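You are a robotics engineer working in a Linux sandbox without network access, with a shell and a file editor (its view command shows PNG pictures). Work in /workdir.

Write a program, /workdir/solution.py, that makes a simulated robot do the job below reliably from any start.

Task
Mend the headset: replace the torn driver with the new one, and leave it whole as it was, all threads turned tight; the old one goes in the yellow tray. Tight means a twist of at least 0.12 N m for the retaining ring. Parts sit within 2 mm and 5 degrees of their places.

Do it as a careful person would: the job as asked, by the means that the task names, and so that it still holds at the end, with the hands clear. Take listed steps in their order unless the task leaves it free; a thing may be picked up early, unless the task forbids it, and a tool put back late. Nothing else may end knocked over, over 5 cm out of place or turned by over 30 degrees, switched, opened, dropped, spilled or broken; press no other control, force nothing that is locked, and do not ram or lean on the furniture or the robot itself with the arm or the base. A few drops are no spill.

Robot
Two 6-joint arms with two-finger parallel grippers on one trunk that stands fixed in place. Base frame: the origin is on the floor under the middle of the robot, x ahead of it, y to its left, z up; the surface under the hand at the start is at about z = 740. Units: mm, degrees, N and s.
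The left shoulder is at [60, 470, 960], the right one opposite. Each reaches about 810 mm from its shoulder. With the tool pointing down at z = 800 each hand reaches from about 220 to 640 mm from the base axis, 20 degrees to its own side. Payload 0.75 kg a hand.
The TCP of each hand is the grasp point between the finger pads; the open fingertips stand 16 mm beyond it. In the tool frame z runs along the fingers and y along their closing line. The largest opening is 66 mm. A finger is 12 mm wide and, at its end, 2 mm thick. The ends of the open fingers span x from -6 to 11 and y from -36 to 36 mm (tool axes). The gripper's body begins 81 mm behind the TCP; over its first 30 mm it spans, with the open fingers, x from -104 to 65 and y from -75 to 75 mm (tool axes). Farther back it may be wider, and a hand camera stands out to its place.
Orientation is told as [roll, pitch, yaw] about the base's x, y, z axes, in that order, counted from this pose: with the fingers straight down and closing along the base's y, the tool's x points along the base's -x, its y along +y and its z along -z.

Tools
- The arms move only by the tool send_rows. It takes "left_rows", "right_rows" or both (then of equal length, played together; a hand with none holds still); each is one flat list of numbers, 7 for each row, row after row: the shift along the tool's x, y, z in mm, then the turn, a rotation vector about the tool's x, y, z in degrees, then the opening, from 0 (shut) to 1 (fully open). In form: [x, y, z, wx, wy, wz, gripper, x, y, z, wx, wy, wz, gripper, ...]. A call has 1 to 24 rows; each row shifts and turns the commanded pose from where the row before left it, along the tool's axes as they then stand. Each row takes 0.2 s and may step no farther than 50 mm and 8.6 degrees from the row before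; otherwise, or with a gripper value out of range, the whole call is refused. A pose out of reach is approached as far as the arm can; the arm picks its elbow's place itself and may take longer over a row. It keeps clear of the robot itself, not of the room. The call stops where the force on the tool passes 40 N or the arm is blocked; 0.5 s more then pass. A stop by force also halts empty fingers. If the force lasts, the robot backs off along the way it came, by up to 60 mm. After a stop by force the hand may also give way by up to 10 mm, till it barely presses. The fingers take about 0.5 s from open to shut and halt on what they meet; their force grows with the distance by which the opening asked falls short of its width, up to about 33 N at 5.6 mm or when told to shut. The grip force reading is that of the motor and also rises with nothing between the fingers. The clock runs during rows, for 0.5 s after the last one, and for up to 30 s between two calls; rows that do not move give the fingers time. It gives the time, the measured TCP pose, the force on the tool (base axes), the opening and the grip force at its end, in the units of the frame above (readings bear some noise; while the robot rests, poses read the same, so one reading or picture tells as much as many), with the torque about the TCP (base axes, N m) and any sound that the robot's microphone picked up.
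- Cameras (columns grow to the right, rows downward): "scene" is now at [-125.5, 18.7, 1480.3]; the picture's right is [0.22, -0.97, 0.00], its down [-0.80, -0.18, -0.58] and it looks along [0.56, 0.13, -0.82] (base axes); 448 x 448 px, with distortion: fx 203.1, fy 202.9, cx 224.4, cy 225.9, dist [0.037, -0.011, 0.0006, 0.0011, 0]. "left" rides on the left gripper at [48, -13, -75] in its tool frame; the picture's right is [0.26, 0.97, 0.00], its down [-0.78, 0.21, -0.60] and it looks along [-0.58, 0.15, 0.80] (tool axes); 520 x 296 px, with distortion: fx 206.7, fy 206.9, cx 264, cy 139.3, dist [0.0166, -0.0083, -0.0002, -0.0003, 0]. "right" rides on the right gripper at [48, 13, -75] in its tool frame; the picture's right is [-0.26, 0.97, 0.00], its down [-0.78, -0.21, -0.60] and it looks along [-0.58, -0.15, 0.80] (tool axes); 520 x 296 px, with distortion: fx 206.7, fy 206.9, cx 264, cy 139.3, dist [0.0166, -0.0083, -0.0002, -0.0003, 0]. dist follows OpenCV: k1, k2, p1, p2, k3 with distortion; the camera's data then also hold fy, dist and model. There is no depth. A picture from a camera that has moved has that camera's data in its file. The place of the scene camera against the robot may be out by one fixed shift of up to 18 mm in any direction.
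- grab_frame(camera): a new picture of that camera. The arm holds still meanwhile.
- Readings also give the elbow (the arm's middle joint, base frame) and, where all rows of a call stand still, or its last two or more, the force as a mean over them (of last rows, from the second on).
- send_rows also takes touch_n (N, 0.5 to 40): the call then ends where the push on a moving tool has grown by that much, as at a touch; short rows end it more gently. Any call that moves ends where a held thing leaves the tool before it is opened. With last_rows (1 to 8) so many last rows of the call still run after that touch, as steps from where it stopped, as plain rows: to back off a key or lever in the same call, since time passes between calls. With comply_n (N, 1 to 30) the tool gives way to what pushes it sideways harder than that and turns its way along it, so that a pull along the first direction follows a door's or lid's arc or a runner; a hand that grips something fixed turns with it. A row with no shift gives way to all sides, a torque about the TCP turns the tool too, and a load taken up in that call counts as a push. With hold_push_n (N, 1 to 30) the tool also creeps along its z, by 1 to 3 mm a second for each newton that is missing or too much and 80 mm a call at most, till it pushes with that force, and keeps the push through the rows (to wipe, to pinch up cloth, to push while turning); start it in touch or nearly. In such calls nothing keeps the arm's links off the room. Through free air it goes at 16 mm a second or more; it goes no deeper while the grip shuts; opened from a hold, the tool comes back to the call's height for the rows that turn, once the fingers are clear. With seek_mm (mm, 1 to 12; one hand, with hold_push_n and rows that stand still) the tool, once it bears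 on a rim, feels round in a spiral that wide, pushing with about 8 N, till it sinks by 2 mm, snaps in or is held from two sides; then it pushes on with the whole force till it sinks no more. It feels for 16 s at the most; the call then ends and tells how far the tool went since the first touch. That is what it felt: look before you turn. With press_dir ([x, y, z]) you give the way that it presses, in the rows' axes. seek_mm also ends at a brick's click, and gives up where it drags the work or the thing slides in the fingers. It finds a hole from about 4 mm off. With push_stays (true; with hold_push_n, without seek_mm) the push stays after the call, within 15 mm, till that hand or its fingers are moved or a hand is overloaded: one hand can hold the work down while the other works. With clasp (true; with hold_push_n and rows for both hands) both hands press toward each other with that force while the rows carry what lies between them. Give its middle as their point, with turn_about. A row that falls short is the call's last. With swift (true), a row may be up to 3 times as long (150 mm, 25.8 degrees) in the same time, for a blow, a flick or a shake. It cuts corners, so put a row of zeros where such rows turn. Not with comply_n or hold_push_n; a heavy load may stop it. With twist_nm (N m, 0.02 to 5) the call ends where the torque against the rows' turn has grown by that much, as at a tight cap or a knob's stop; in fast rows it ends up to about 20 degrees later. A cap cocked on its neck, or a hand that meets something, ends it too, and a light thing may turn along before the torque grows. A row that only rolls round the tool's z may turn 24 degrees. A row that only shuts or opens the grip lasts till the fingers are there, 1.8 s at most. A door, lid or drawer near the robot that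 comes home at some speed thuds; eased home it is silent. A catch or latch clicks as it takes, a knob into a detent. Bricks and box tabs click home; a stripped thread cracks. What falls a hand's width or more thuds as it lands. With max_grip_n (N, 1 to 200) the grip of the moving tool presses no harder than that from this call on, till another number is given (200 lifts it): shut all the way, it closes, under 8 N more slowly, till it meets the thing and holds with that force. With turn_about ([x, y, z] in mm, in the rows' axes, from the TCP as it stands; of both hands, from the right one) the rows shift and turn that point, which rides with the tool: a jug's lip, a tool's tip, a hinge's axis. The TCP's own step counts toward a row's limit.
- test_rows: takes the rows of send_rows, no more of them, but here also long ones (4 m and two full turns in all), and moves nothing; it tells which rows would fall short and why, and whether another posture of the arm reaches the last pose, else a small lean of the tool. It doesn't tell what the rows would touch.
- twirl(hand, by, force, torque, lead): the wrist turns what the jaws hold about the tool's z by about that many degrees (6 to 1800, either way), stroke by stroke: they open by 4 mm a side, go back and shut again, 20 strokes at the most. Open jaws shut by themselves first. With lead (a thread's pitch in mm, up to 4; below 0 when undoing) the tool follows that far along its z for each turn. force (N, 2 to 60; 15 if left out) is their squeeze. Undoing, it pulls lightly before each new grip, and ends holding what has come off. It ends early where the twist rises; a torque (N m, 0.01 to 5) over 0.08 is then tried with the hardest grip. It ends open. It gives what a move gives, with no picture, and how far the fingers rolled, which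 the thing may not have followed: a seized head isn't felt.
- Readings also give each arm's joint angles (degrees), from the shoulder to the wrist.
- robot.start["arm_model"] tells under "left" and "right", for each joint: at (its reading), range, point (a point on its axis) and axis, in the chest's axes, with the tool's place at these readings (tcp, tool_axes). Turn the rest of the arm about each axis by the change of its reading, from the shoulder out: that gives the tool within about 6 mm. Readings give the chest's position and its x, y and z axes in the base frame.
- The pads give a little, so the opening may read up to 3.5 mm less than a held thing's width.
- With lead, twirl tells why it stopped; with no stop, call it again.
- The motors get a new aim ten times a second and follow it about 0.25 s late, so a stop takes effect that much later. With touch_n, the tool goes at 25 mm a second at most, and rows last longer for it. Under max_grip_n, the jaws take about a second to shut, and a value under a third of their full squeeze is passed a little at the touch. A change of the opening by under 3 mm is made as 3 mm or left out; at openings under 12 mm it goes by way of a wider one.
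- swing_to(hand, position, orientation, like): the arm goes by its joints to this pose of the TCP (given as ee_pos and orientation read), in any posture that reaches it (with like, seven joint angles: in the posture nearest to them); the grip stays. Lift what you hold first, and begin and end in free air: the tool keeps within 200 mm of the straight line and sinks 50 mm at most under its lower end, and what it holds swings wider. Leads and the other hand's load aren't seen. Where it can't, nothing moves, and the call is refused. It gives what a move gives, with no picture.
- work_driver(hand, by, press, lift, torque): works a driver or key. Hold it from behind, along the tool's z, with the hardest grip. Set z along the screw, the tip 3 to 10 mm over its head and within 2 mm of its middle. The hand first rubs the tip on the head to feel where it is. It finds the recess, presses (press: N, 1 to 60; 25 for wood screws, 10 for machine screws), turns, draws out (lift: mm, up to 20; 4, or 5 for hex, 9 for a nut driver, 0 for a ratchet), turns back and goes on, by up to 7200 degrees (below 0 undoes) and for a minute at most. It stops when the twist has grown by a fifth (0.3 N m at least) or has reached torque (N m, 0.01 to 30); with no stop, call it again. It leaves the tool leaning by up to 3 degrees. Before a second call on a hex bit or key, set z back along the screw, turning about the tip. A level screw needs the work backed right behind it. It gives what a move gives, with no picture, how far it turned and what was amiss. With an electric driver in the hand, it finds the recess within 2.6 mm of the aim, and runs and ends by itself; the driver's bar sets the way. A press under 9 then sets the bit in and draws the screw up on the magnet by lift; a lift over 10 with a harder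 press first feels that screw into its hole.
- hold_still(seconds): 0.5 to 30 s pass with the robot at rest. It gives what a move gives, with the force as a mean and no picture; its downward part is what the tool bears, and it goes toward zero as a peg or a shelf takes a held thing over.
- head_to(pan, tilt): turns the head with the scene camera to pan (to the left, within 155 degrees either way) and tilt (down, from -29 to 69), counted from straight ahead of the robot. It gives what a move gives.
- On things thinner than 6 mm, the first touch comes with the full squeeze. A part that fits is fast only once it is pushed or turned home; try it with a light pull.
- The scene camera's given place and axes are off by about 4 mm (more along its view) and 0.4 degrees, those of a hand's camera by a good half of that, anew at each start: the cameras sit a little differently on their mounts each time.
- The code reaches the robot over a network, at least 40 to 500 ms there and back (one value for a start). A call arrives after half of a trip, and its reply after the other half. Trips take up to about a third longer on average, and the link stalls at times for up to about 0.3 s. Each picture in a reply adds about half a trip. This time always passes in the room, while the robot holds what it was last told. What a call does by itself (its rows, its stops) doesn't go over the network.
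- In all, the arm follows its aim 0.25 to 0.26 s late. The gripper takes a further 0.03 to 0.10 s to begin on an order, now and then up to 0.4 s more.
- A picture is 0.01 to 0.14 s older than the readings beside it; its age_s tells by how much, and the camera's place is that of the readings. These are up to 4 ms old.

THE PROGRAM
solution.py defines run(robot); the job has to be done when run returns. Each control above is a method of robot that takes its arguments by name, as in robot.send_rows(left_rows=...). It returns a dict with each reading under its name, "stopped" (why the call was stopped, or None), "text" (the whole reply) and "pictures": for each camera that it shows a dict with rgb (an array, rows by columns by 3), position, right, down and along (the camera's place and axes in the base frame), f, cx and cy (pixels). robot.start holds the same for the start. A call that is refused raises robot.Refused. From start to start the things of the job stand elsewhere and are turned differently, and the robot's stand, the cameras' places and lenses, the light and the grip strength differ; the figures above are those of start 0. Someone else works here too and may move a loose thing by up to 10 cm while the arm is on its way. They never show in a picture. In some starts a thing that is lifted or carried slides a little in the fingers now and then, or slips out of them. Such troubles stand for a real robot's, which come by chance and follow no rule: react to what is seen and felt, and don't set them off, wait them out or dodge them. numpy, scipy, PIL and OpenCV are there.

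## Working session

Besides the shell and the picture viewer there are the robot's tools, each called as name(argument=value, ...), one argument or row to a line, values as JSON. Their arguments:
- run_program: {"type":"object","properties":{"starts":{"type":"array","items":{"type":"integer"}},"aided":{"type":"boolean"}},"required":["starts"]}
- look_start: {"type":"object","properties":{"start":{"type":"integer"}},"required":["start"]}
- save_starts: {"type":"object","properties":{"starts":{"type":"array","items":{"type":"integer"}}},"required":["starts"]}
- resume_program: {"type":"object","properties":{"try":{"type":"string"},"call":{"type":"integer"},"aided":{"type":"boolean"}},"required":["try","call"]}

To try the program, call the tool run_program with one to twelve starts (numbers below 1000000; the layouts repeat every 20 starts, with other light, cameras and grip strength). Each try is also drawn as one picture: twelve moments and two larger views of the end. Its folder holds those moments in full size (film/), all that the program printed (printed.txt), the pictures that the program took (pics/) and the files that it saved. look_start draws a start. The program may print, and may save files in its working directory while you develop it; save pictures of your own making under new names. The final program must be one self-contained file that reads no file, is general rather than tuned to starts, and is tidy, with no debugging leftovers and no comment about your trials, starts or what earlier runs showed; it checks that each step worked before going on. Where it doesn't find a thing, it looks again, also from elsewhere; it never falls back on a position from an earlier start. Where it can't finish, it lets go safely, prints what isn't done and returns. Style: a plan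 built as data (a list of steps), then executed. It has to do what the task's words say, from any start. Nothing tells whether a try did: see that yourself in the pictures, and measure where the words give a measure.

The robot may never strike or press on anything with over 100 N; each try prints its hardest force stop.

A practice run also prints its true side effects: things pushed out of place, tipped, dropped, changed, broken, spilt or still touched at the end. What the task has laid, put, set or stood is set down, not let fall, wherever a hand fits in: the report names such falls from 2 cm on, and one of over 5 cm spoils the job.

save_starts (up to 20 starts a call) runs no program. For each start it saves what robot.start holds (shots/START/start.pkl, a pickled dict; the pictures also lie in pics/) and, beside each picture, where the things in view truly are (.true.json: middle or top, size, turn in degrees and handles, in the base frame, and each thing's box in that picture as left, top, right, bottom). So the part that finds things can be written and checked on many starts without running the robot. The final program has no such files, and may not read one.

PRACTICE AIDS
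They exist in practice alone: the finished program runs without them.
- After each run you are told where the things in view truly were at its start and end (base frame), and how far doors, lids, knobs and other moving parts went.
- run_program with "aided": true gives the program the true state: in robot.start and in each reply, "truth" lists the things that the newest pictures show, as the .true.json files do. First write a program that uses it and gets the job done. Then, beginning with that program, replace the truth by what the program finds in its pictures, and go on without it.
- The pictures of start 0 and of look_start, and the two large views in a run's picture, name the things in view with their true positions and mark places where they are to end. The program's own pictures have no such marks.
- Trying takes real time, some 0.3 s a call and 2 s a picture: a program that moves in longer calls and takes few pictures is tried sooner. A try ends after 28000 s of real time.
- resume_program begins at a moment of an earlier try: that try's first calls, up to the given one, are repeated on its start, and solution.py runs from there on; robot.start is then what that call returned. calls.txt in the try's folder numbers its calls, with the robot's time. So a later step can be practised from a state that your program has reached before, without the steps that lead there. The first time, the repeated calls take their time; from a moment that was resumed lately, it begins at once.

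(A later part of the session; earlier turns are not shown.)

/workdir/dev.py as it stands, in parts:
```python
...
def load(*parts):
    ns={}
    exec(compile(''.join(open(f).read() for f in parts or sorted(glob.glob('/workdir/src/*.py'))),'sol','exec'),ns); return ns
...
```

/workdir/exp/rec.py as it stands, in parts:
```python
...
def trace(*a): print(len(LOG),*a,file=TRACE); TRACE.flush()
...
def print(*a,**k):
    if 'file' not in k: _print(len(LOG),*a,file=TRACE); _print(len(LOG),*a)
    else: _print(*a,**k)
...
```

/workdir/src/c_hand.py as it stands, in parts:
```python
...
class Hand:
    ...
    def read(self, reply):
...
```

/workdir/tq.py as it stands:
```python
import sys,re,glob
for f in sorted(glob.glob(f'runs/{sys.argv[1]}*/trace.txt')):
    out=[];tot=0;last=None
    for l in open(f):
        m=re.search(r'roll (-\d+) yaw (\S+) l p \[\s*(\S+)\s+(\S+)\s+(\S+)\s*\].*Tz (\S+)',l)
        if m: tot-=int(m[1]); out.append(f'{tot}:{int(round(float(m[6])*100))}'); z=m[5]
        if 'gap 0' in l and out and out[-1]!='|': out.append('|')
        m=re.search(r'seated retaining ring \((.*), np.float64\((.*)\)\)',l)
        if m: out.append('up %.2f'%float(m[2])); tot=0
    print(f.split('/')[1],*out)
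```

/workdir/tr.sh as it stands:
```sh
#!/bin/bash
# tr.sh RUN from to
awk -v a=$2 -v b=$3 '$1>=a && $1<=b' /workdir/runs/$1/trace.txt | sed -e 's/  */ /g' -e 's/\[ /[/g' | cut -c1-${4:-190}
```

```bash
cd /workdir && python3 tq.py 017 2>&1 | cut -c1-700; python3 tq.py 016 2>&1 | cut -c1-500
```

```text
017_start26 18:20 36:31 50:52 54:60 56:52 60:46 68:49 74:62 76:71 up 1.22 |
017_start32 18:10 36:18 51:15 69:11 87:6 100:7 | 118:15 134:13 151:17 164:25 170:35 172:34 174:33 176:44 178:36 180:43 182:41 184:55 up -0.00 |
017_start41 18:10 36:17 51:16 69:20 85:14 100:16 | 118:12 136:15 154:22 168:29 177:34 183:45 185:50 187:60 up 0.20 |
017_start43 18:11 36:11 54:14 71:10 89:16 100:12 | 118:16 132:11 149:12 167:26 176:41 178:34 180:30 183:36 185:80 up 0.29 |
017_start45 18:17 36:16 54:11 72:13 90:13 100:13 | 118:13 135:12 153:7 171:24 180:24 188:56 up 0.10 |
017_start47 18:13 36:5 54:9 72:9 90:6 100:6 | 118:9 136:13 152:14 167:16 181:11 199:18 | 211:33 213:34 215:32 217:36 219:47 up 0.56 |
017_start49 18:7 36:14 51:32 54:23 69:28 | 87:11 105:6 123:12 140:18 153:13 170:7 | 188:10 206:13 223:8 241:32 244:35 246:38 248:40 250:37 252:39 254:71 up 0.40 |
017_start54 18:7 36:5 54:15 68:5 86:4 100:10 | 117:1 135:13 151:15 165:15 180:9 198:9 | 216:18 228:12 245:8 263:24 272:18 285:24 293:19 299:7 | 317:15 331:32 333:34 335:33 337:45 339:32 341:51 up -0.04 |
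016_start26
016_start27 18:10 36:9 54:10 72:8 90:9 100:9 | 118:6 136:6 154:14 169:31 172:30 176:31 179:30 183:44 185:46 up 0.46 |
016_start28 18:14 36:13 54:17 69:8 87:9 100:14 | 117:19 130:16 146:12 164:10 182:15 199:11 | 217:16 232:24 241:15 257:33 259:34 261:31 266:33 269:87 up 0.43 |
016_start30 18:11 36:15 52:7 70:10 88:13 100:14 | 116:5 134:8 152:10 170:26 177:31 180:33 182:37 184:53 up 0.16 |
016_start31 18:15 36:16 54:14 72:16 90:8 100:6 | 118:16 136:9 154:11 172:24 183:68 up -0.16 |
016_start32
016_start33 18:7 36:6 54:15 67:16 83:9 100:22 | 110:9 128:8 146:11 164:24 174:31 179:35 181:40 183:72 up -0.34 |
016_start35 18:12 36:9 54:19 66:7 84:10 100:15 | 114:16 128:10 146:13 162:12 179:13 194:8 200:10 | 217:11 235:5 253:12 270:32 273:41 275:41 277:31 281:37 283:70 up 0.22 |
016_start36 18:19 36:19 54:11 72:11 90:13 100:6 | 118:14 135:13 153:17 168:18 182:17 197:11 201:19 | 214:19 228:16 244:15 260:23 270:32 274:52 up -0.14 |
016_start37 18:7 36:5 54:10 72:4 90:3 100:7 | 118:10 136:7 154:10 172:25 180:34 182:48 up -0.07 |
016_start38 18:14 36:17 53:14 71:11 89:15 100:18 | 117:7 135:13 153:10 171:27 181:31 188:52 up 0.30 |
016_start39 18:7 36:10 54:18 67:16 82:9 100:15 | 113:17 127:10 145:14 159:9 177:20 188:31 190:30 193:31 195:38 197:22 201:57 up 0.48 |
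```

```bash
cd /workdir && cat exp/rec.py | head -150; grep -n "screw_on_ring\|screw the ret\|seat the new" runs/017_start26/trace.txt | head
```

```text
# ---- development harness
import pickle, time, traceback, sys
np.set_printoptions(precision=2,suppress=True,linewidth=220)
LOG=[]; NOTES=[]; TRACE=open('trace.txt','w'); STATE={}
def trace(*a): print(len(LOG),*a,file=TRACE); TRACE.flush()
_print=print
def print(*a,**k):
    if 'file' not in k: _print(len(LOG),*a,file=TRACE); _print(len(LOG),*a)
    else: _print(*a,**k)
def extra(o): return [l[:300] for l in o['text'].split('\n') if not l.startswith(('t:','left_','right_','chest','head pan','left joints','right joints','stops so far'))]
class Rec:
    def __init__(s,r): s._r=r; s.start=r.start; s.Refused=r.Refused; s.last=r.start; s.truth=r.start.get('truth'); STATE['r']=s
    def __getattr__(s,n):
        f=getattr(s._r,n)
        def call(**k):
            o=f(**k); LOG.append((n,k,o))
            if 'truth' in o and o.get('pictures'): s.truth=o['truth']
            if 'left_ee_pos' in o:
                s.last=o
                if extra(o): trace('   reply',n,extra(o))
            return o
        return call
def tilt_of(axes): return float(np.degrees(np.arccos(min(1.0, abs(axes[2, 2])))))
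def note(tag,**k): NOTES.append((tag,len(LOG),k))
def state(H): return '%s p %s tilt %.1f lag %s F %s Tz %s gap %s'%(H.name[0],H.tcp.round(1),tilt_of(H.axes),H.lag(),H.force,STATE['r'].last[H.name+'_torque'][2],H.gap)
def wrap(cls,name,after):
    f=getattr(cls,name)
    def g(s,*a,**k):
        n=len(LOG); o=f(s,*a,**k); after(s,o,n,*a,**k); return o
    setattr(cls,name,g)
def short_truth():
    T=STATE['r'].truth or []
    c=[t for t in T if t['name']=='good driver']
    return ' '.join('%s%s/%d/%d'%(t['name'].split()[0][:4],[int(x) for x in t['centre']],t['yaw'],t['tilt']) for t in T if 'centre' in t and t['name'] in ('retaining ring','ear pad','new driver','torn driver') and not (c and apart(c[0]['centre'],t['centre'])<3)).replace(', ',',')
def on_look(H,v,n):
    note('snap look',hand=H.name,q=H.q,gap=H.gap,cal=H.calibration.copy()); v.index=len(LOG); trace('look',H.name[0],H.tcp.round(1),short_truth())
wrap(Hand,'look',on_look)
def on_refine(s,o,n,*a,**k):
    note('sight',index=getattr(s.view,'index',0),shape=s.shape.__name__,centre=s.centre,axes=s.axes,hidden=np.packbits(s.view.hidden>0))
    trace('     sight',s.shape.__name__[:-6],s.matched,round(s.share,2),s.centre,turn_vector(upright(s.axes[:,2]).T)[:2].round(1))
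def on_refine2(s,o,n,*a,**k):
    if not STATE.get('quiet'): on_refine(s,o,n)
wrap(Sighting,'refine',on_refine2)
_sight=Part.sight
def sight(p,*a,**k):
    STATE['quiet']=1; o=_sight(p,*a,**k); STATE['quiet']=0
    if o: on_refine(o,o,0)
    else: trace('     sight',p.name,None)
    return o
Part.sight=sight
wrap(Hand,'settle',lambda H,o,n,tcp,*a,**k:trace('  settle',len(LOG)-n,'calls, err',H.tcp-tcp))
wrap(Hand,'move',lambda H,o,n,tcp,*a,**k:trace('  move',H.name[0],'to',tcp.round(0),'err',(H.tcp-tcp).round(1)))
wrap(Hand,'push',lambda H,o,n,tcp,ax,F,*a,**k:trace('  push',F,'err',H.tcp-tcp,state(H)))
wrap(Hand,'set_gap',lambda H,o,n,g,*a,**k:trace('  gap',round(g),state(H)) if g==0 else None)
wrap(Hand,'calibrate',lambda H,o,n,*a:trace('  cal',H.calibration,o))
wrap(Hand,'roll',lambda H,o,n,d,*a,**k:trace('  roll',round(d),'yaw %.1f'%heading(-H.axes[:,0]),state(H)) if H.opening==0 else None)
wrap(Mender,'seated',lambda s,o,n,p,*a,**k:trace('  seated',p.name,o))
wrap(Mender,'free_spot',lambda s,o,n,*a,**k:trace('  spot',o,'cup',s.cup))
_run=run
def run(robot):
    try: _run(Rec(robot))
    except Exception: traceback.print_exc(file=sys.stdout)
    pickle.dump((robot.start,LOG,NOTES),open('log.pkl','wb'))
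110:105 done: unscrew the retaining ring
226:237 done: seat the new driver
274:290 done: screw the retaining ring tight
```

```bash
cd /workdir && cat runs/017_start26/printed.txt | cut -c1-400; ls runs/017_start26
```

```text
1 done: find the headset and the trays
14 done: calibrate the working arm
27 done: calibrate the helping arm
62 done: pull off the ear pad
105 done: unscrew the retaining ring
140 done: take out the torn driver
176 done: put the torn driver in the yellow tray
237 done: seat the new driver
290 done: screw the retaining ring tight
348 done: press the ear pad on
352 done: take the hands away
352 the headset is mended
calls.txt
film
film.png
log.pkl
pics
printed.txt
solution.py
trace.txt
```

```bash
cd /workdir && ./tr.sh 017_start26 237 290 230; echo; grep -n "done" runs/017_start49/trace.txt
```

```text
237 look l [397.4 220.5 830.5] new[397,213,767]/132/0 reta[469,486,747]/-62/0 ear[361,404,753]/-100/0 torn[487,-135,752]/-91/0
237 sight cup_face 184 0.95 [395.65 221.93 764.91] [-0. 0.3]
237 sight new_driver 138 0.97 [395.3 222.09 775.72] [-0.9 0.5]
237 seated new driver (0.38850400835874777, np.float64(0.10975227358812845))
237 done: seat the new driver
238 push 18.0 err [-0.07 -0.97 -0.26] r p [399.5 111.8 803.4] tilt 42.7 lag [-0.11 2.53 1.76 -2.38 0.46 0.56] F [-4.6 -4.6 23.5] Tz -0.17 gap 0.0
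239 move l to [396. 222. 830.] err [0.5 0.3 1.1]
241 look l [396.2 222.3 831.2] new[397,213,767]/132/0 reta[469,486,747]/-62/0 ear[361,404,753]/-100/0 torn[487,-135,752]/-91/0
241 sight cup_face 185 0.95 [395.43 221.88 764.9 ] [-0.1 0.2]
242 move l to [462. 495. 830.] err [0.1 -0.3 2. ]
244 look l [462.4 495.1 832.1] new[397,213,767]/132/0 reta[469,486,747]/-62/0 ear[386,458,753]/-100/0 torn[487,-135,752]/-91/0
244 sight ring 113 1.0 [461.42 495.15 751.84] [-0.1 0.6]
245 move l to [461. 495. 782.] err [1. 0.4 2.9]
246 settle 1 calls, err [0.92 -0.33 0.27]
248 look l [462.6 494.7 774.1] new[397,213,767]/132/0 reta[469,486,747]/-62/0 ear[386,458,753]/-100/0 torn[487,-135,752]/-91/0
248 sight ring 113 1.0 [461.62 495.39 752.49] [0. 0.8]
249 move l to [461. 495. 762.] err [3.3 -0.4 5.4]
254 settle 5 calls, err [0.65 -0.04 0.45]
255 gap 0 l p [457.4 495.5 756. ] tilt 1.3 lag [-0.43 0.53 0.38 0.25 -0.01 -1.02] F [2.9 -1. 9.1] Tz 0.12 gap 50.7
256 move l to [457. 495. 768.] err [-3.6 0.2 -1.9]
257 move l to [454. 496. 802.] err [-2.7 0.9 -1.6]
258 move l to [395. 223. 804.] err [-2.6 0.6 -4.6]
263 settle 5 calls, err [0.29 0. 0.26]
265 look l [395.5 222.8 797.9] new[397,213,767]/132/0 reta[397,214,788]/-62/0 ear[380,457,753]/-100/0 torn[487,-135,752]/-91/0
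265 sight ring 89 0.93 [395.39 222.48 794.26] [-0.1 0.1]
265 sight cup_face 84 0.97 [395.34 221.31 764.91] [-0. 0.2]
268 settle 3 calls, err [-0.04 -0.51 0.28]
270 look l [395.6 220.8 794.2] new[397,213,767]/132/0 reta[397,212,784]/-62/0 ear[380,457,753]/-100/0 torn[487,-135,752]/-91/0
270 sight ring 88 0.92 [395.53 220.58 790.44] [0.2 0.3]
270 sight cup_face 79 0.96 [395.4 221.66 764.96] [-0. 0.2]
271 settle 1 calls, err [-0.43 -0.12 -0.09]
273 look l [394.9 221.7 793.6] new[397,213,767]/132/0 reta[397,213,783]/-62/0 ear[380,457,753]/-100/0 torn[487,-135,752]/-91/0
273 sight ring 89 0.93 [394.82 221.46 790.08] [-0.1 0.4]
273 sight cup_face 81 0.95 [395.26 221.44 764.87] [-0.1 0.2]
274 move l to [395. 222. 786.] err [-0.4 0.9 -0.2]
275 push 3 err [-0.85 0.78 -1.13] l p [394.4 222.5 783.2] tilt 1.2 lag [0.14 -0.09 0.3 -0.01 -0.55 0.07] F [-2.7 1.9 7.2] Tz -0.06 gap 50.7
276 roll -18 yaw 82.6 l p [394.7 222.4 782.9] tilt 1.1 lag [0.08 -0.12 0.32 0.2 -0.48 -0.76] F [-2.5 1.4 6.7] Tz 0.2 gap 50.7
277 roll -18 yaw 65.0 l p [394.9 222.4 782.7] tilt 1.0 lag [0.08 -0.12 0.3 0.26 -0.38 -1.22] F [-1.5 0.3 7.1] Tz 0.31 gap 50.7
278 roll -14 yaw 51.4 l p [395.4 222.3 782.6] tilt 0.9 lag [0.14 -0.13 0.33 0.16 -0.3 -1.74] F [-1.7 0.2 7.5] Tz 0.52 gap 50.7
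279 roll -4 yaw 47.5 l p [395.5 222.4 782.6] tilt 1.0 lag [0.25 -0.11 0.32 -0.1 -0.3 -1.48] F [-2.2 1. 5.5] Tz 0.6 gap 50.7
280 roll -2 yaw 45.5 l p [395.4 222.3 782.5] tilt 0.9 lag [0.28 -0.08 0.22 -0.19 -0.14 -1.38] F [-1.1 -0.7 7.1] Tz 0.52 gap 50.7
281 roll -4 yaw 41.4 l p [395.5 222.3 782.5] tilt 0.9 lag [0.29 -0.08 0.23 -0.21 -0.13 -1.42] F [1.6 0. 7.5] Tz 0.46 gap 50.7
282 roll -8 yaw 33.4 l p [395.7 222.2 782.5] tilt 0.8 lag [0.29 -0.06 0.22 -0.2 -0.06 -1.32] F [-0.3 -0.6 7.4] Tz 0.49 gap 50.7
283 roll -6 yaw 27.7 l p [395.7 222.2 782.5] tilt 0.8 lag [0.3 -0.06 0.23 -0.22 -0.09 -1.84] F [-3.7 2.6 4.8] Tz 0.62 gap 50.7
284 roll -2 yaw 25.6 l p [395.9 222.2 782.5] tilt 0.9 lag [0.27 -0.11 0.32 -0.15 -0.19 -1.82] F [-2.6 2.1 7.2] Tz 0.71 gap 50.7
286 move l to [396. 227. 803.] err [-1.1 -0.2 -1.6]
287 move l to [395. 226. 830.] err [-0.4 -0.2 -1.8]
288 move l to [395. 221. 830.] err [0.6 0.1 -0.7]
290 look l [395.1 221.7 829.4] new[398,213,767]/133/0 reta[398,212,772]/-138/0 ear[380,457,753]/-100/0 torn[487,-135,752]/-91/0
290 sight cup_face 183 0.96 [396.22 220.62 764.73] [-0.1 0.2]
290 sight ring 113 1.0 [396.2 220.69 779.35] [-0.3 0.1]
290 seated retaining ring (0.06941255292105393, np.float64(1.2156367132391779))
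290 done: screw the retaining ring tight

2:1 done: find the headset and the trays
24:14 done: calibrate the working arm
45:26 done: calibrate the helping arm
76:65 done: pull off the ear pad
110:112 done: unscrew the retaining ring
138:146 done: take out the torn driver
171:191 done: put the torn driver in the yellow tray
220:242 done: seat the new driver
326:377 done: screw the retaining ring tight
371:426 done: press the ear pad on
376:430 done: take the hands away
```

```bash
cd /workdir && cat > pre.py <<'E'
import sys,re,glob
for f in sorted(sum([glob.glob(f'runs/{p}*/trace.txt') for p in sys.argv[1:]],[])):
    L=open(f).read().split('\n')
    on=False;first=True;lastring=lastcup=lastpush=None
    for i,l in enumerate(L):
        if 'done: seat the new' in l: on=True
        if not on: continue
        if 'sight ring ' in l: lastring=l
        if 'sight cup_face' in l: lastcup=l
        if 'push 3' in l: lastpush=l; first=True
        if 'roll -' in l and first:
            first=False
            s=lambda t:re.sub(' +',' ',t).replace('[ ','[')
            print(f.split('/')[1],s(lastring).split('] ')[-1],s(lastpush).split('err')[1].split('lag')[0],'F',s(lastpush).split(' F ')[1].split('gap')[0],'| ',s(l).split('p ')[1].split('lag')[0])
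        if 'done: screw' in l: break
E
python3 pre.py 015 016 017
```

```text
015_start0 [0.2 -0.2]  [-0.68 0.4 -1.13] l p [395.2 149.3 786.7] tilt 0.2  F [-0.2 0.9 4.6] Tz -0.11  |  [395.3 149.3 786.5] tilt 0.3 
015_start1 [4.9 1.5]  [-0.33 0.15 -0.99] l p [449.4 29.8 786.6] tilt 4.8  F [-6.8 8. 7.3] Tz -0.06  |  [448.9 29.7 786.1] tilt 4.5 
015_start2 [0.2 -0.1]  [0.23 -2.74 1.26] l p [327.2 90.6 790.6] tilt 0.7  F [0.5 -1.9 6.8] Tz 0.06  |  [327.3 91.1 790.5] tilt 0.6 
015_start3 [0.3 -0.1]  [0.24 0.02 -1.1 ] l p [364. 113.1 786.4] tilt 0.3  F [0.2 -0.1 5.7] Tz -0.1  |  [364. 113.1 786.3] tilt 0.3 
015_start4 [0.3 0.4]  [0.38 -0.32 -0.73] l p [345.2 42. 787.1] tilt 0.3  F [2.1 -2.7 7.4] Tz -0.06  |  [345.1 42. 786.9] tilt 0.3 
015_start5 [2.1 1. ]  [-0.81 0.82 -0.68] l p [325.5 126.2 785.6] tilt 1.9  F [0.7 0.2 4.5] Tz 0.03  |  [325.6 126.2 785.3] tilt 2.0 
016_start27 [0.2 0.1]  [-0.31 0.08 -1.21] l p [457.2 137.1 786.8] tilt 1.0  F [-0.7 -0.5 5.8] Tz 0.12  |  [457.1 137.1 786.6] tilt 0.9 
016_start28 [-0.2 -0.5]  [0.83 -3.29 0.8 ] l p [353.3 157.5 789.2] tilt 0.4  F [1.7 -3.9 6.9] Tz 0.12  |  [354.1 158.4 789.1] tilt 0.5 
016_start30 [0.8 -0.5]  [-0.8 -0.19 -1.7 ] l p [358.4 99.8 785.8] tilt 0.5  F [3.9 -5. 9.2] Tz 0.04  |  [358.3 99.7 785.5] tilt 0.5 
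016_start31 [0.1 -0.2]  [-0.37 0.35 -0.95] l p [313.4 164.5 786.6] tilt 0.5  F [0.5 -0.6 4.2] Tz 0.04  |  [313.2 164.5 786.4] tilt 0.5 
016_start33 [3.3 1.7]  [-0.61 0.85 -0.82] l p [352.3 136. 785.8] tilt 3.5  F [1.9 -0.4 5.1] Tz -0.11  |  [352.1 136. 785.3] tilt 3.5 
016_start35 [0.3 0.1]  [-0.12 -0.52 0.55] l p [353.8 186.8 787.2] tilt 0.9  F [-2.8 0.7 6.3] Tz 0.1  |  [355. 186.7 787.1] tilt 1.2 
016_start36 [-0.2 -0.3]  [-0.17 -1.29 1.4 ] l p [342.9 148.9 789.9] tilt 0.6  F [0.6 0. 8.2] Tz 0.01  |  [343.6 149.1 789.8] tilt 0.7 
016_start37 [0.6 1. ]  [-0.41 0.51 -0.71] l p [366.9 117.2 786.6] tilt 1.1  F [2.7 -2.7 5.6] Tz -0.11  |  [367.1 117.2 786.4] tilt 1.1 
016_start38 [-0.2 0.7]  [0.99 -0.22 -0.09] l p [350.6 201.5 788.8] tilt 2.4  F [1.4 -1.1 7.6] Tz -0.04  |  [350.5 201.5 788.5] tilt 2.5 
016_start39 [2.3 1.7]  [-1.02 1.12 -0.45] l p [348.1 129.6 787.1] tilt 3.1  F [-0.8 0.5 8. ] Tz 0.02  |  [347.7 129.1 786.9] tilt 3.2 
017_start26 [-0.1 0.4]  [-0.85 0.78 -1.13] l p [394.4 222.5 783.2] tilt 1.2  F [-2.7 1.9 7.2] Tz -0.06  |  [394.7 222.4 782.9] tilt 1.1 
017_start32 [-0.1 -0.2]  [-0.52 -0.11 -0.77] l p [394.6 146.9 787.1] tilt 0.8  F [-1.2 0.5 4.6] Tz 0.05  |  [394.6 146.8 786.9] tilt 0.9 
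017_start41 [-0.2 -0.1]  [-0.04 -0.07 -1.19] l p [450.7 37.9 788.9] tilt 0.8  F [-3.5 3.4 7.6] Tz -0.02  |  [452.2 37.9 789. ] tilt 0.6 
017_start43 [-0.3 -0.1]  [-0.05 -0.08 -1.18] l p [363.1 111.4 788.1] tilt 0.5  F [-1.6 1.4 6.2] Tz -0.02  |  [363. 111.4 787.9] tilt 0.4 
017_start45 [-0. -0.2]  [-0.04 -0.12 -0.76] l p [326.8 121.9 787.7] tilt 0.6  F [1.2 -1.7 6.6] Tz 0.08  |  [326.7 121.9 787.6] tilt 0.5 
017_start47 [0.4 0.2]  [1.42 -5.08 0.43] l p [453.3 137.9 788.5] tilt 1.2  F [5.4 -5.7 2.5] Tz 0.08  |  [452.4 138.5 786.8] tilt 1.1 
017_start49 [4.4 1.4]  [-0.31 0.7 -0.62] l p [314.4 115.7 786.3] tilt 5.0  F [0.5 0.2 6.1] Tz -0.11  |  [314.2 116. 785.6] tilt 5.0 
017_start49 [-0.5 0.1]  [-0.2 0.09 -0.87] l p [315. 114.5 788.2] tilt 0.4  F [1.8 -0.9 4.7] Tz 0.05  |  [314.9 114.4 787.9] tilt 0.6 
017_start54 [0.2 -0.2]  [-0.15 -0.68 1.18] l p [371.8 264. 788.1] tilt 0.5  F [0. 1.1 7.8] Tz -0.07  |  [372.9 264.4 788. ] tilt 0.7 
```

```bash
cd /workdir && ./tr.sh 017_start49 258 325 200 | sed -e 's/new\[[^ ]* //; s/ear\[.*//'
```

```text
258 gap 0 l p [466.7 403.8 761.5] tilt 0.7 lag [-0.36 -1.82 0.3 -0.34 -0.3 0.46] F [5.1 -1.7 -0.1] Tz 0.06 gap 51.1
259 move l to [467. 404. 773.] err [1.3 -0.5 -0.1]
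260 move l to [468. 403. 809.] err [0.6 -0.3 -0.3]
261 move l to [315. 114. 809.] err [-0.2 -0.9 0.4]
262 settle 1 calls, err [-0.46 -0.6 -0.47]
264 look l [314.3 113.4 801. ] reta[321,112,788]/-55/1 
264 sight ring 96 0.97 [313.82 114.14 794.14] [0.3 0.1]
264 sight cup_face 78 0.94 [314.47 114.55 764.91] [0. -0.]
271 settle 7 calls, err [0.32 -0.39 0.08]
273 look l [315.2 113.4 797. ] reta[321,112,783]/-55/1 
273 sight ring 98 0.99 [314.91 114.04 790.28] [-0.3 0.1]
273 sight cup_face 80 0.95 [314.64 114.64 765.12] [-0. 0.]
274 move l to [315. 114. 790.] err [1. -1.7 5.1]
275 push 3 err [1. -1.96 6.81] l p [316. 112. 794.5] tilt 1.4 lag [-0.12 0.66 0.5 -0.05 -0.46 0.47] F [-1.7 1.9 16.3] Tz -0.18 gap 51.1
276 push 3 err [1.84 -3.88 6.6 ] l p [316.1 111.5 794.3] tilt 1.4 lag [-0.23 0.42 0.98 -0.02 -0.5 0.24] F [1.5 -3.7 15.6] Tz -0.12 gap 51.1
277 push 3 err [2.64 -5.46 6.46] l p [316. 111.7 794.2] tilt 1.7 lag [-0.33 0.31 1.16 -0.05 -0.25 0.01] F [3.9 -4.8 14.2] Tz 0.02 gap 51.1
278 push 3 err [3.25 -6.52 6.53] l p [315.8 112.3 794.2] tilt 1.9 lag [-0.35 0.26 1.28 -0.1 -0.05 0.05] F [4.3 -6.9 12.9] Tz 0.06 gap 51.1
279 push 3 err [3.44 -7.27 6.41] l p [315.3 112.8 794.1] tilt 2.0 lag [-0.41 0.21 1.34 -0.04 0.14 -0.16] F [4. -6.3 13.5] Tz 0.09 gap 51.1
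280 move l to [315. 113. 797.] err [1. 0.3 -1. ]
289 settle 9 calls, err [0.23 0.27 -0.68]
291 look l [315.2 114.3 795.7] reta[321,113,783]/-55/4 
291 sight ring 95 0.95 [315.08 114.53 789.62] [4.4 1.4]
291 sight cup_face 80 0.95 [314.7 114.79 764.95] [0.1 -0. ]
292 move l to [315. 115. 789.] err [0.2 1.2 -0.4]
293 push 3 err [-0.31 0.7 -0.62] l p [314.4 115.7 786.3] tilt 5.0 lag [-0. -0.08 0.09 0.06 0.47 0.1 ] F [0.5 0.2 6.1] Tz -0.11 gap 51.1
294 roll -18 yaw 82.9 l p [314.2 116. 785.6] tilt 5.0 lag [0.08 -0.16 0.11 -0.18 0.4 -0.32] F [-0.4 0.2 5.3] Tz 0.07 gap 51.1
295 roll -18 yaw 65.2 l p [314.2 116.1 785.2] tilt 4.8 lag [0.1 -0.27 0.24 -0.19 0.21 -0.64] F [2.3 -1.9 7. ] Tz 0.14 gap 51.3
296 roll -15 yaw 50.3 l p [314.2 116.1 785.1] tilt 4.9 lag [0.18 -0.28 0.26 -0.46 0.16 -0.82] F [1.9 -2.9 6.7] Tz 0.32 gap 51.3
297 roll -3 yaw 47.1 l p [314.1 116.1 785.2] tilt 4.8 lag [0.12 -0.26 0.25 -0.3 0.14 -0.88] F [1.6 -4.1 6.2] Tz 0.23 gap 51.3
298 roll -15 yaw 31.9 l p [308.7 112.5 785. ] tilt 4.9 lag [-0.6 -0.26 0.23 -0.72 0.11 -0.78] F [1.6 -5.7 9.4] Tz 0.28 gap 50.6
299 trouble (screw the retaining ring tight): the retaining ring slipped out of the fingers
301 move l to [304. 110. 805.] err [1.2 2.4 -0.6]
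302 push 18.0 err [-0.26 -0.03 -0. ] r p [319.2 25. 803. ] tilt 42.8 lag [0.01 2.12 1.66 -1.56 -0.65 -0.05] F [0.3 -0.4 25.5] Tz -0.06 gap 0.0
303 move l to [305. 113. 830.] err [-0.8 1.3 -0.6]
304 move l to [315. 115. 830.] err [-1.3 1.8 -1. ]
306 look l [313.6 116.5 829.1] reta[321,113,772]/-150/0 
306 sight cup_face 186 0.97 [314.3 115.03 765.02] [-0.1 0.2]
307 move l to [314. 115. 808.] err [-0.5 1.9 -0.1]
309 settle 2 calls, err [-0.02 0.31 -1.2 ]
310 move l to [314. 115. 788.] err [-1.1 0.6 -0.7]
316 settle 6 calls, err [-0.15 0.24 -0.03]
317 gap 0 l p [314.4 115.2 786.4] tilt 0.2 lag [-0.29 -0.67 -0.49 -0.05 0.01 0.09] F [-1.2 1. 2.6] Tz 0.09 gap 50.6
318 roll 100 yaw 99.0 l p [314.6 115. 787.2] tilt 0.4 lag [-0.27 -0.78 -0.27 -0.09 -0.24 0.83] F [-3.4 3.3 2.6] Tz -0.1 gap 50.6
322 settle 2 calls, err [-0.53 -0.64 0.23]
323 gap 0 l p [313.7 115.2 787.7] tilt 0.1 lag [0.22 -1.86 -0.02 0.2 -0.2 0.39] F [3.4 -3.2 -0.5] Tz -0.03 gap 50.6
324 roll 100 yaw 99.9 l p [314.8 114.1 788.8] tilt 0.4 lag [0.27 -1.86 0.03 0.16 0.14 0.65] F [3.9 -3.3 0.8] Tz -0.08 gap 50.6
```

```bash
cd /workdir && cat > ins.py <<'E'
import sys,re,glob
import numpy as np
for f in sorted(sum([glob.glob(f'runs/{p}*/trace.txt') for p in sys.argv[2:]],[])):
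    L=[re.sub(' +',' ',l).replace('[ ','[').replace(' ]',']') for l in open(f).read().split('\n')]
    a,b={'ring':('done: seat the new','done: screw'),'new':('done: put the torn','done: seat the new'),'pad':('done: screw','done: press')}[sys.argv[1]]
    on=False;out=[]
    for i,l in enumerate(L):
        if a in l: on=True
        if b in l: break
        if not on: continue
        if 'trouble' in l: out.append('TROUBLE')
        if 'push 3 ' in l and ' l p ' in l:
            if 'move' in L[i-1]: out.append('M'+L[i-1].split('err ')[1])
            e=np.array(l.split('err [')[1].split(']')[0].split(),float)
            out.append('p(%.1f %.1f %.1f)'%tuple(e))
    print(f.split('/')[1][2:],*out)
E
python3 ins.py ring 015 016 017 | cut -c1-420
```

```text
5_start0 M[0.4 -0.1 0.7] p(-0.7 0.4 -1.1)
5_start1 M[0.2 -2.7 5.7] p(0.8 -5.0 3.6) M[0.2 0.4 -1.1] p(-0.3 0.1 -1.0)
5_start2 M[0.3 -1.8 3.5] p(0.3 -2.0 1.9) p(0.2 -2.7 1.3)
5_start3 M[0.2 -0.3 0.3] p(0.2 0.0 -1.1)
5_start4 M[1.2 -0.6 1.2] p(0.4 -0.3 -0.7)
5_start5 M[1.6 -0.1 6.3] p(1.7 -0.4 8.2) p(2.9 -1.3 7.9) p(4.1 -2.3 7.8) p(5.3 -3.4 7.9) p(6.3 -4.5 8.0) M[0.8 -0.6 1.6] p(-0.8 0.8 -0.7)
6_start26
6_start27 M[0.6 0.4 5.3] p(-0.3 0.1 -1.2)
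6_start28 M[0.9 -2.1 5.3] p(1.8 -3.6 5.1) p(0.8 -3.3 0.8)
6_start30 M[-0.4 -1.2 5.3] p(0.1 -1.0 6.2) p(-0.8 -0.2 -1.7)
6_start31 M[0.5 -1.1 4.] p(-0.4 0.3 -0.9)
6_start32
6_start33 M[0.7 -0.4 6.1] p(1.3 -1.5 6.8) p(2.4 -2.7 6.7) p(3.4 -4.0 6.7) p(4.2 -5.1 6.8) p(4.8 -6.0 6.8) M[-0.3 0.8 0.6] p(-0.6 0.8 -0.8)
6_start35 M[0.6 -2.2 3.7] p(-0.1 -0.5 0.6)
6_start36 M[0.5 -2.7 2.8] p(-0.2 -1.3 1.4)
6_start37 M[0.9 -2.1 5.5] p(1.4 -3.1 7.0) p(2.3 -5.3 7.0) p(2.9 -7.1 7.1) p(3.0 -7.9 6.8) p(2.0 -6.4 3.9) M[0.2 0.9 -0.5] p(-0.4 0.5 -0.7)
6_start38 M[1.3 -0.2 -0.8] p(1.0 -0.2 -0.1)
6_start39 M[1.5 -0.7 5.3] p(1.9 -1.1 6.8) p(3.2 -2.1 6.8) p(4.7 -3.0 6.8) p(5.9 -3.8 6.8) p(7.0 -4.7 6.8) M[-0.3 -0.8 0.1] p(-1.0 1.1 -0.5)
7_start26 M[-0.4 0.9 -0.2] p(-0.8 0.8 -1.1)
7_start32 M[-0.2 -0.8 0.5] p(-0.5 -0.1 -0.8)
7_start41 M[2. -3.7 6.2] p(2.5 -2.4 7.3) p(4.3 -4.3 7.4) p(4.8 -4.9 7.5) p(4.4 -4.5 7.5) p(3.2 -3.2 6.7) M[2.5 -3.3 6.3] p(3.0 -4.2 7.7) M[3. -4. 6.3] p(2.9 -3.7 7.9) p(4.0 -5.4 8.0) p(4.5 -6.0 7.8) p(5.1 -6.7 7.7) p(5.1 -6.7 7.9) M[4.2 -3.5 6.2] p(3.7 -3.1 7.6) p(4.7 -3.5 8.0) p(5.3 -4.0 7.6) p(6.2 -4.5 7.7) p(6.4 -4.3 8.0) TROUBLE TROUBLE M[1. -1.5 3.8] p(-0.0 -0.1 -1.2)
7_start43 M[1.1 -1. 6.] p(-0.1 -0.1 -1.2)
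7_start45 M[0.1 -0.1 0.4] p(-0.0 -0.1 -0.8)
7_start47 M[0.4 -0.7 5.7] p(1.2 -2.0 6.8) p(2.2 -3.7 6.6) p(2.7 -5.1 6.8) p(2.8 -5.9 6.7) p(1.4 -5.1 0.4)
7_start49 M[1. -1.7 5.1] p(1.0 -2.0 6.8) p(1.8 -3.9 6.6) p(2.6 -5.5 6.5) p(3.2 -6.5 6.5) p(3.4 -7.3 6.4) M[0.2 1.2 -0.4] p(-0.3 0.7 -0.6) TROUBLE M[0.9 -0.1 0.8] p(-0.2 0.1 -0.9)
7_start54 M[0.1 -2. 3.] p(-0.1 -0.7 1.2)
```

```bash
cd /workdir && python3 ins.py new 015 016 017 | cut -c1-300; python3 ins.py pad 015 016 017 | cut -c1-300
```

```text
5_start0 M[-0.5 0. -0.] p(-0.5 -0.1 0.1)
5_start1 M[-0.5 0.3 -0.5] p(-0.6 0.2 0.7)
5_start2 M[-0.6 0.2 0.2] p(-0.2 0.2 0.6)
5_start3 M[0.3 -0.1 0.] p(0.3 -0.5 0.1)
5_start4 M[0.1 -0.3 0.7] p(0.1 -0.6 0.4)
5_start5 M[0.3 -0.6 2.8] p(-0.2 0.6 0.3)
6_start26
6_start27 M[1.6 -0.1 3.8] p(1.3 -0.3 4.8) p(2.4 -0.7 4.8) p(3.3 -0.9 4.7) p(4.3 -1.2 4.7) p(4.6 -1.2 4.4) M[-0.4 -0.2 -0.9] p(0.5 0.2 -0.1)
6_start28 M[-0.3 0.3 0.2] p(-0.3 0.2 0.7)
6_start30 M[0.3 -0.7 0.8] p(0.4 -0.4 -0.3)
6_start31 M[-0. 0.6 0.7] p(0.3 0.5 0.1)
6_start32
6_start33 M[0.3 0.4 0.1] p(-0.2 0.4 0.1)
6_start35 M[0.2 -0. -0.9] p(0.4 0.2 0.2)
6_start36 M[-0.5 0.2 1.1] p(-0.1 0.4 -0.2)
6_start37 M[-0.3 0.7 -0.8] p(-0.3 0.4 0.2)
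6_start38 M[0.5 -0.5 3.] p(0.2 -0.2 0.5)
6_start39 M[2.1 -1.2 4.9] p(2.2 -1.0 6.7) p(3.7 -1.6 6.8) p(5.2 -2.1 6.7) p(6.4 -2.5 6.6) p(7.3 -2.8 6.3) M[-0.4 -0.5 -0.3] p(-0.3 -0.4 0.3)
7_start26 M[0.6 -1.1 3.1] p(-0.4 -0.1 0.2)
7_start32 M[0.4 0.2 1.4] p(0.4 0.4 -0.2)
7_start41 M[4. -1.7 3.8] p(4.1 -1.8 5.6) p(5.2 -2.2 5.6) p(3.5 -1.8 0.9)
7_start43 M[1.5 -0.4 3.6] p(1.4 -0.2 4.9) p(1.3 -0.4 3.7) p(1.1 -0.4 3.3) p(0.9 -0.6 3.3) p(0.6 -0.7 3.2) M[0.6 -0.4 3.] p(-0.1 0.1 0.4)
7_start45 M[0. 0.3 -0.2] p(-0.1 0.4 -0.2)
7_start47 M[0.4 0.6 -0.5] p(0.2 0.2 0.4)
7_start49 M[-0.6 0.1 -0.] p(-0.7 0.2 0.6)
7_start54 M[-0.1 -0.5 0.2] p(-0.9 0.0 0.2)
5_start0 M[1.8 0.9 -0.3] p(1.5 -0.5 -0.4) p(2.6 -0.7 -0.7) p(1.5 0.1 -1.3)
5_start1 M[0.5 -1.1 -0.3] p(0.9 -0.3 -2.2)
5_start2 M[0.3 -0.2 0.2] p(0.4 0.2 -0.3)
5_start3 M[0.8 -0.5 -0.4] p(0.3 0.5 -2.2)
5_start4 M[0.3 0.9 0.6] p(-0.0 0.6 -0.2)
5_start5 M[-1.4 -0.7 0.2] p(-1.0 -0.6 -0.6) p(-2.1 -0.6 -1.1) p(-3.1 -0.7 -1.1) p(-4.1 -0.8 -1.1) p(-4.8 -0.9 -1.1) M[-0.7 0.3 1.] p(-0.7 -0.5 -1.0) p(-0.4 0.2 -0.9)
6_start26
6_start27 M[-0.8 -0.8 0.9] p(-0.5 0.6 -1.4) p(-0.5 0.6 -1.5)
6_start28 M[0.8 -1. -0.5] p(0.9 -0.6 -0.5) p(1.1 -0.7 -0.7)
6_start30 M[0.1 -0.1 -0.8] p(-0.3 0.3 -0.3)
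6_start31 M[-0.2 1.4 -0.1] p(0.4 0.7 -0.8)
6_start32
6_start33 M[-0.8 -0.5 -0.5] p(-0.3 -0.6 -0.8)
6_start35 M[1.8 -1.6 1.4] p(0.7 -1.2 -0.3) p(0.7 -1.5 -0.4)
6_start36 M[0.4 0.4 0.9] p(-0.5 0.7 -1.4)
6_start37 M[-0.4 -1.4 0.5] p(0.7 0.6 -1.4) p(0.9 1.0 -1.5)
6_start38 M[0.8 0.8 0.4] p(-0.1 0.5 -1.2)
6_start39 M[0.6 -0.8 -0.8] p(0.6 -0.4 -0.2)
7_start26 M[-1.7 -0.5 -1.1] p(-2.0 0.1 0.2) p(-2.6 0.1 -0.2) p(-1.8 0.1 -1.3)
7_start32 M[1.5 -1.1 2.2] p(-0.6 0.5 -1.4)
7_start41 M[-1.1 -0.1 -1.1] p(0.4 -0.3 -1.6)
7_start43 M[-0. -0.3 0.1] p(0.2 0.4 -0.7)
7_start45 M[-0.5 -0.4 -0.1] p(-0.3 0.5 -1.4)
7_start47 M[-1. -0.8 0.3] p(-0.1 0.7 -1.3)
7_start49 M[0.2 0.1 1.2] p(0.2 0.7 -1.7)
7_start54 M[0.9 0.1 0.5] p(-0.6 0.7 -1.5) p(-1.1 1.1 -1.3) p(-1.2 1.3 -1.7)
```

```bash
cd /workdir && grep -n "done\|trouble" runs/017_start41/trace.txt | cut -c1-120; awk '/done: seat the new/{f=1} f' runs/017_start41/trace.txt | sed -e 's/  */ /g; s/\[ /[/g; s/new\[[^ ]* //; s/ear\[.*//' | cut -c1-170 | sed -n 14,75p
```

```text
3:4 done: find the headset and the trays
25:18 done: calibrate the working arm
46:31 done: calibrate the helping arm
77:64 done: pull off the ear pad
111:112 done: unscrew the retaining ring
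138:143 done: take out the torn driver
173:192 done: put the torn driver in the yellow tray
228:277 done: seat the new driver
298:392 trouble (screw the retaining ring tight): the retaining ring does not go in
327:425 trouble (screw the retaining ring tight): the retaining ring slipped out of the fingers
383:492 done: screw the retaining ring tight
428:538 done: press the ear pad on
433:542 done: take the hands away
290 settle 1 calls, err [0.46 -0.51 0.4 ]
291 gap 0 l p [323.5 553.4 758.6] tilt 0.2 lag [-0.43 -0.61 0.65 -0.87 -0.09 0.78] F [2.6 -0.8 5.8] Tz 0.03 gap 50.8
292 move l to [323. 553. 771.] err [0.9 0.4 -0.5]
293 move l to [324. 554. 808.] err [1.7 -0.1 -0.1]
295 move l to [453. 32. 808.] err [3. -1.4 0.9]
296 settle 1 calls, err [0.4 -1.5 -0.81]
298 look l [453. 30.2 800.6] reta[450,26,786]/-67/4 
298 sight ring 87 0.9 [452.6 32.23 792.3 ] [-3.8 -1. ]
298 sight cup_face 82 0.94 [452.84 32.28 764.73] [-0. 0.3]
308 settle 10 calls, err [-0.83 0.75 -1.14]
310 look l [452.3 30.5 796.3] reta[450,28,782]/-68/1 
310 sight ring 86 0.89 [451.98 33.05 788.17] [-0.5 -0.4]
310 sight cup_face 80 0.94 [452.76 32.12 764.74] [-0. 0.3]
320 settle 10 calls, err [-1.64 -0.82 -1.85]
323 look l [453.1 30.7 796.2] reta[450,28,782]/-68/0 
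323 sight ring 83 0.86 [452.69 33.22 788.74] [0.1 0.5]
323 sight cup_face 81 0.95 [452.11 32.31 764.98] [-0. 0.3]
333 settle 10 calls, err [0.37 -0.32 -0.81]
335 look l [452.8 29.4 796.7] reta[450,27,783]/-67/2 
335 sight ring 87 0.9 [452.39 31.9 789.31] [1.9 0.5]
335 sight cup_face 80 0.94 [452.21 32.62 764.88] [0. 0.3]
336 move l to [453. 30. 790.] err [2. -3.7 6.2]
337 push 3 err [2.52 -2.35 7.3 ] l p [455. 28.1 795.6] tilt 1.1 lag [-0.04 -0.04 0.98 -0.07 -0.41 0.38] F [-0.3 0. 12.7] Tz 0.0 gap 50.3
338 push 3 err [4.32 -4.28 7.4 ] l p [455. 27.8 795.7] tilt 1.4 lag [0.08 -1.43 2.19 -0.02 -0.78 0.39] F [9.6 -9.9 8. ] Tz -0.07 gap 50.3
339 push 3 err [4.75 -4.87 7.51] l p [453.6 29.1 795.8] tilt 1.4 lag [0.03 -2.43 2.66 0.04 -1.03 0.36] F [6.4 -7.9 2.4] Tz 0.05 gap 50.3
340 push 3 err [4.36 -4.45 7.5 ] l p [452.4 30.5 795.8] tilt 1.5 lag [0.03 -1.77 1.58 0.01 -0.27 0.4 ] F [11.8 -12.1 5. ] Tz 0.0 gap 50.3
341 push 3 err [3.18 -3.17 6.74] l p [451.2 31.8 795. ] tilt 1.4 lag [-0.05 -0.44 1.68 0.25 -0.62 0.48] F [-3.3 4.3 10.1] Tz -0.02 gap 50.3
342 move l to [451. 32. 797.] err [3.1 -3.7 4.9]
352 settle 10 calls, err [-0.46 0.46 -1.51]
354 look l [452.1 30.8 796.1] reta[449,28,783]/-68/3 
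354 sight ring 93 0.93 [451.85 32.67 789.44] [3.2 1.1]
354 sight cup_face 80 0.94 [452.46 32.74 764.81] [0. 0.3]
355 move l to [453. 31. 789.] err [2.5 -3.3 6.3]
356 push 3 err [2.99 -4.17 7.71] l p [455.5 27. 795.2] tilt 3.5 lag [-0.01 -0.65 1.99 -0.18 -0.95 0.6 ] F [-8.6 9.5 10.1] Tz -0.03 gap 50.3
357 move l to [456. 27. 796.] err [1.2 -0.9 2.1]
364 settle 7 calls, err [0.01 0.45 -0.63]
366 look l [452.5 31.7 796.2] reta[450,28,783]/-68/2 
366 sight ring 92 0.94 [452.45 33.12 789.6 ] [2.2 0.5]
366 sight cup_face 79 0.93 [452.71 32.76 764.73] [0. 0.2]
367 move l to [453. 32. 789.] err [3. -4. 6.3]
368 push 3 err [2.89 -3.73 7.94] l p [455.6 27.8 795.2] tilt 5.5 lag [0.04 -0.66 1.69 -0.32 -0.79 0.69] F [-7.5 8.1 9.4] Tz 0.02 gap 50.3
369 push 3 err [4.02 -5.43 8.03] l p [454.7 28.8 795.3] tilt 5.9 lag [0.01 -2.02 2.1 -0.37 -0.64 0.53] F [9.8 -11.9 3.3] Tz 0.04 gap 50.3
370 push 3 err [4.52 -5.97 7.84] l p [453.8 30.3 795.2] tilt 6.0 lag [-0.05 -1.79 2.08 -0.27 -0.41 0.48] F [9.9 -11.3 3.8] Tz 0.05 gap 50.3
371 push 3 err [5.1 -6.66 7.74] l p [453.6 30.6 795.1] tilt 6.1 lag [-0.04 -1.09 2.38 -0.27 -0.41 0.39] F [-1.1 0.2 8.2] Tz 0.06 gap 50.3
372 push 3 err [5.06 -6.65 7.94] l p [452.9 31.4 795.3] tilt 5.9 lag [-0.04 -1.53 2.8 -0.28 -0.87 0.52] F [8.7 -11.6 8.5] Tz 0.12 gap 50.3
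373 move l to [453. 31. 796.] err [0.6 -0.1 2.5]
383 settle 10 calls, err [-0.56 0.1 0.11]
385 look l [452.1 31.5 796.7] reta[450,28,783]/-68/1 
385 sight ring 96 0.97 [451.98 32.79 790.05] [1.4 0.3]
385 sight cup_face 78 0.93 [452.45 32.92 764.67] [0. 0.2]
386 move l to [453. 32. 789.] err [4.2 -3.5 6.2]
387 push 3 err [3.71 -3.13 7.63] l p [456.2 28.7 794.9] tilt 6.5 lag [0.14 -0.71 1.92 -0.14 -1.05 0.81] F [0.8 0.1 10.4] Tz -0.17 gap 50.3
388 push 3 err [4.71 -3.51 7.95] l p [454.6 30.6 795.2] tilt 6.8 lag [0.17 -2.08 1.73 -0.01 -0.63 0.58] F [10.9 -11.8 1.8] Tz -0.02 gap 50.3
389 push 3 err [5.32 -3.95 7.64] l p [453.7 31.1 794.9] tilt 6.6 lag [0.23 -0.94 2.48 -0.05 -1.18 0.47] F [-5.7 7.6 9.1] Tz -0.07 gap 50.3
390 push 3 err [6.19 -4.55 7.65] l p [453.7 31.1 794.9] tilt 6.7 lag [0.25 -1.69 2.91 -0.02 -1.33 0.5 ] F [5.9 -5.6 6.3] Tz -0.04 gap 50.3
391 push 3 err [6.42 -4.27 7.95] l p [453.1 31.9 795.2] tilt 7.1 lag [0.25 -1.7 1.83 0.11 -0.25 0.46] F [9.7 -10.7 3.5] Tz 0.09 gap 50.3
392 move l to [453. 32. 796.] err [-0.7 0.2 1. ]
392 trouble (screw the retaining ring tight): the retaining ring does not go in
393 move l to [452. 32. 807.] err [2.4 -2.9 3.6]
394 move l to [455. 29. 811.] err [0.5 -0.5 1.3]
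396 move l to [325. 554. 807.] err [5.7 -1.1 2.1]
397 move l to [325. 554. 770.] err [6.2 -0.6 2.3]
```

```bash
cd /workdir && cat > drift.py <<'E'
import sys,glob,pickle,numpy as np
D=[]
for d in sorted(sum([glob.glob(f'runs/{p}*/log.pkl') for p in sys.argv[1:]],[])):
    st,LOG,N=pickle.load(open(d,'rb'))
    last=st
    for i,(n,k,o) in enumerate(LOG):
        if n=='send_rows' and 'max_grip_n' in k:
            h='left' if 'left_rows' in k else 'right'
            if k[h+'_rows'][-1]==0:
                e=np.array(o[h+'_ee_pos'])-last[h+'_ee_pos']; D.append(e)
                if abs(e[2])>2: print(d.split('/')[1],i,h,e.round(1),o[h+'_finger_gap'])
        if 'left_ee_pos' in o: last=o
D=np.array(D); print(len(D),D.std(0),np.percentile(abs(D[:,2]),[50,90,97]))
E
python3 drift.py 015 016 017
```

```text
015_start1 85 left [0.1 0.3 2.4] 51.1
016_start39 134 right [0.4 0.1 2.3] 38.2
017_start26 254 left [-4.6  0.3 -4.4] 50.7
017_start41 98 left [ 0.3 -0.7  3.1] 50.9
277 [0.61316284 0.55502454 0.60593708] [0.2 0.8 1.5]
```

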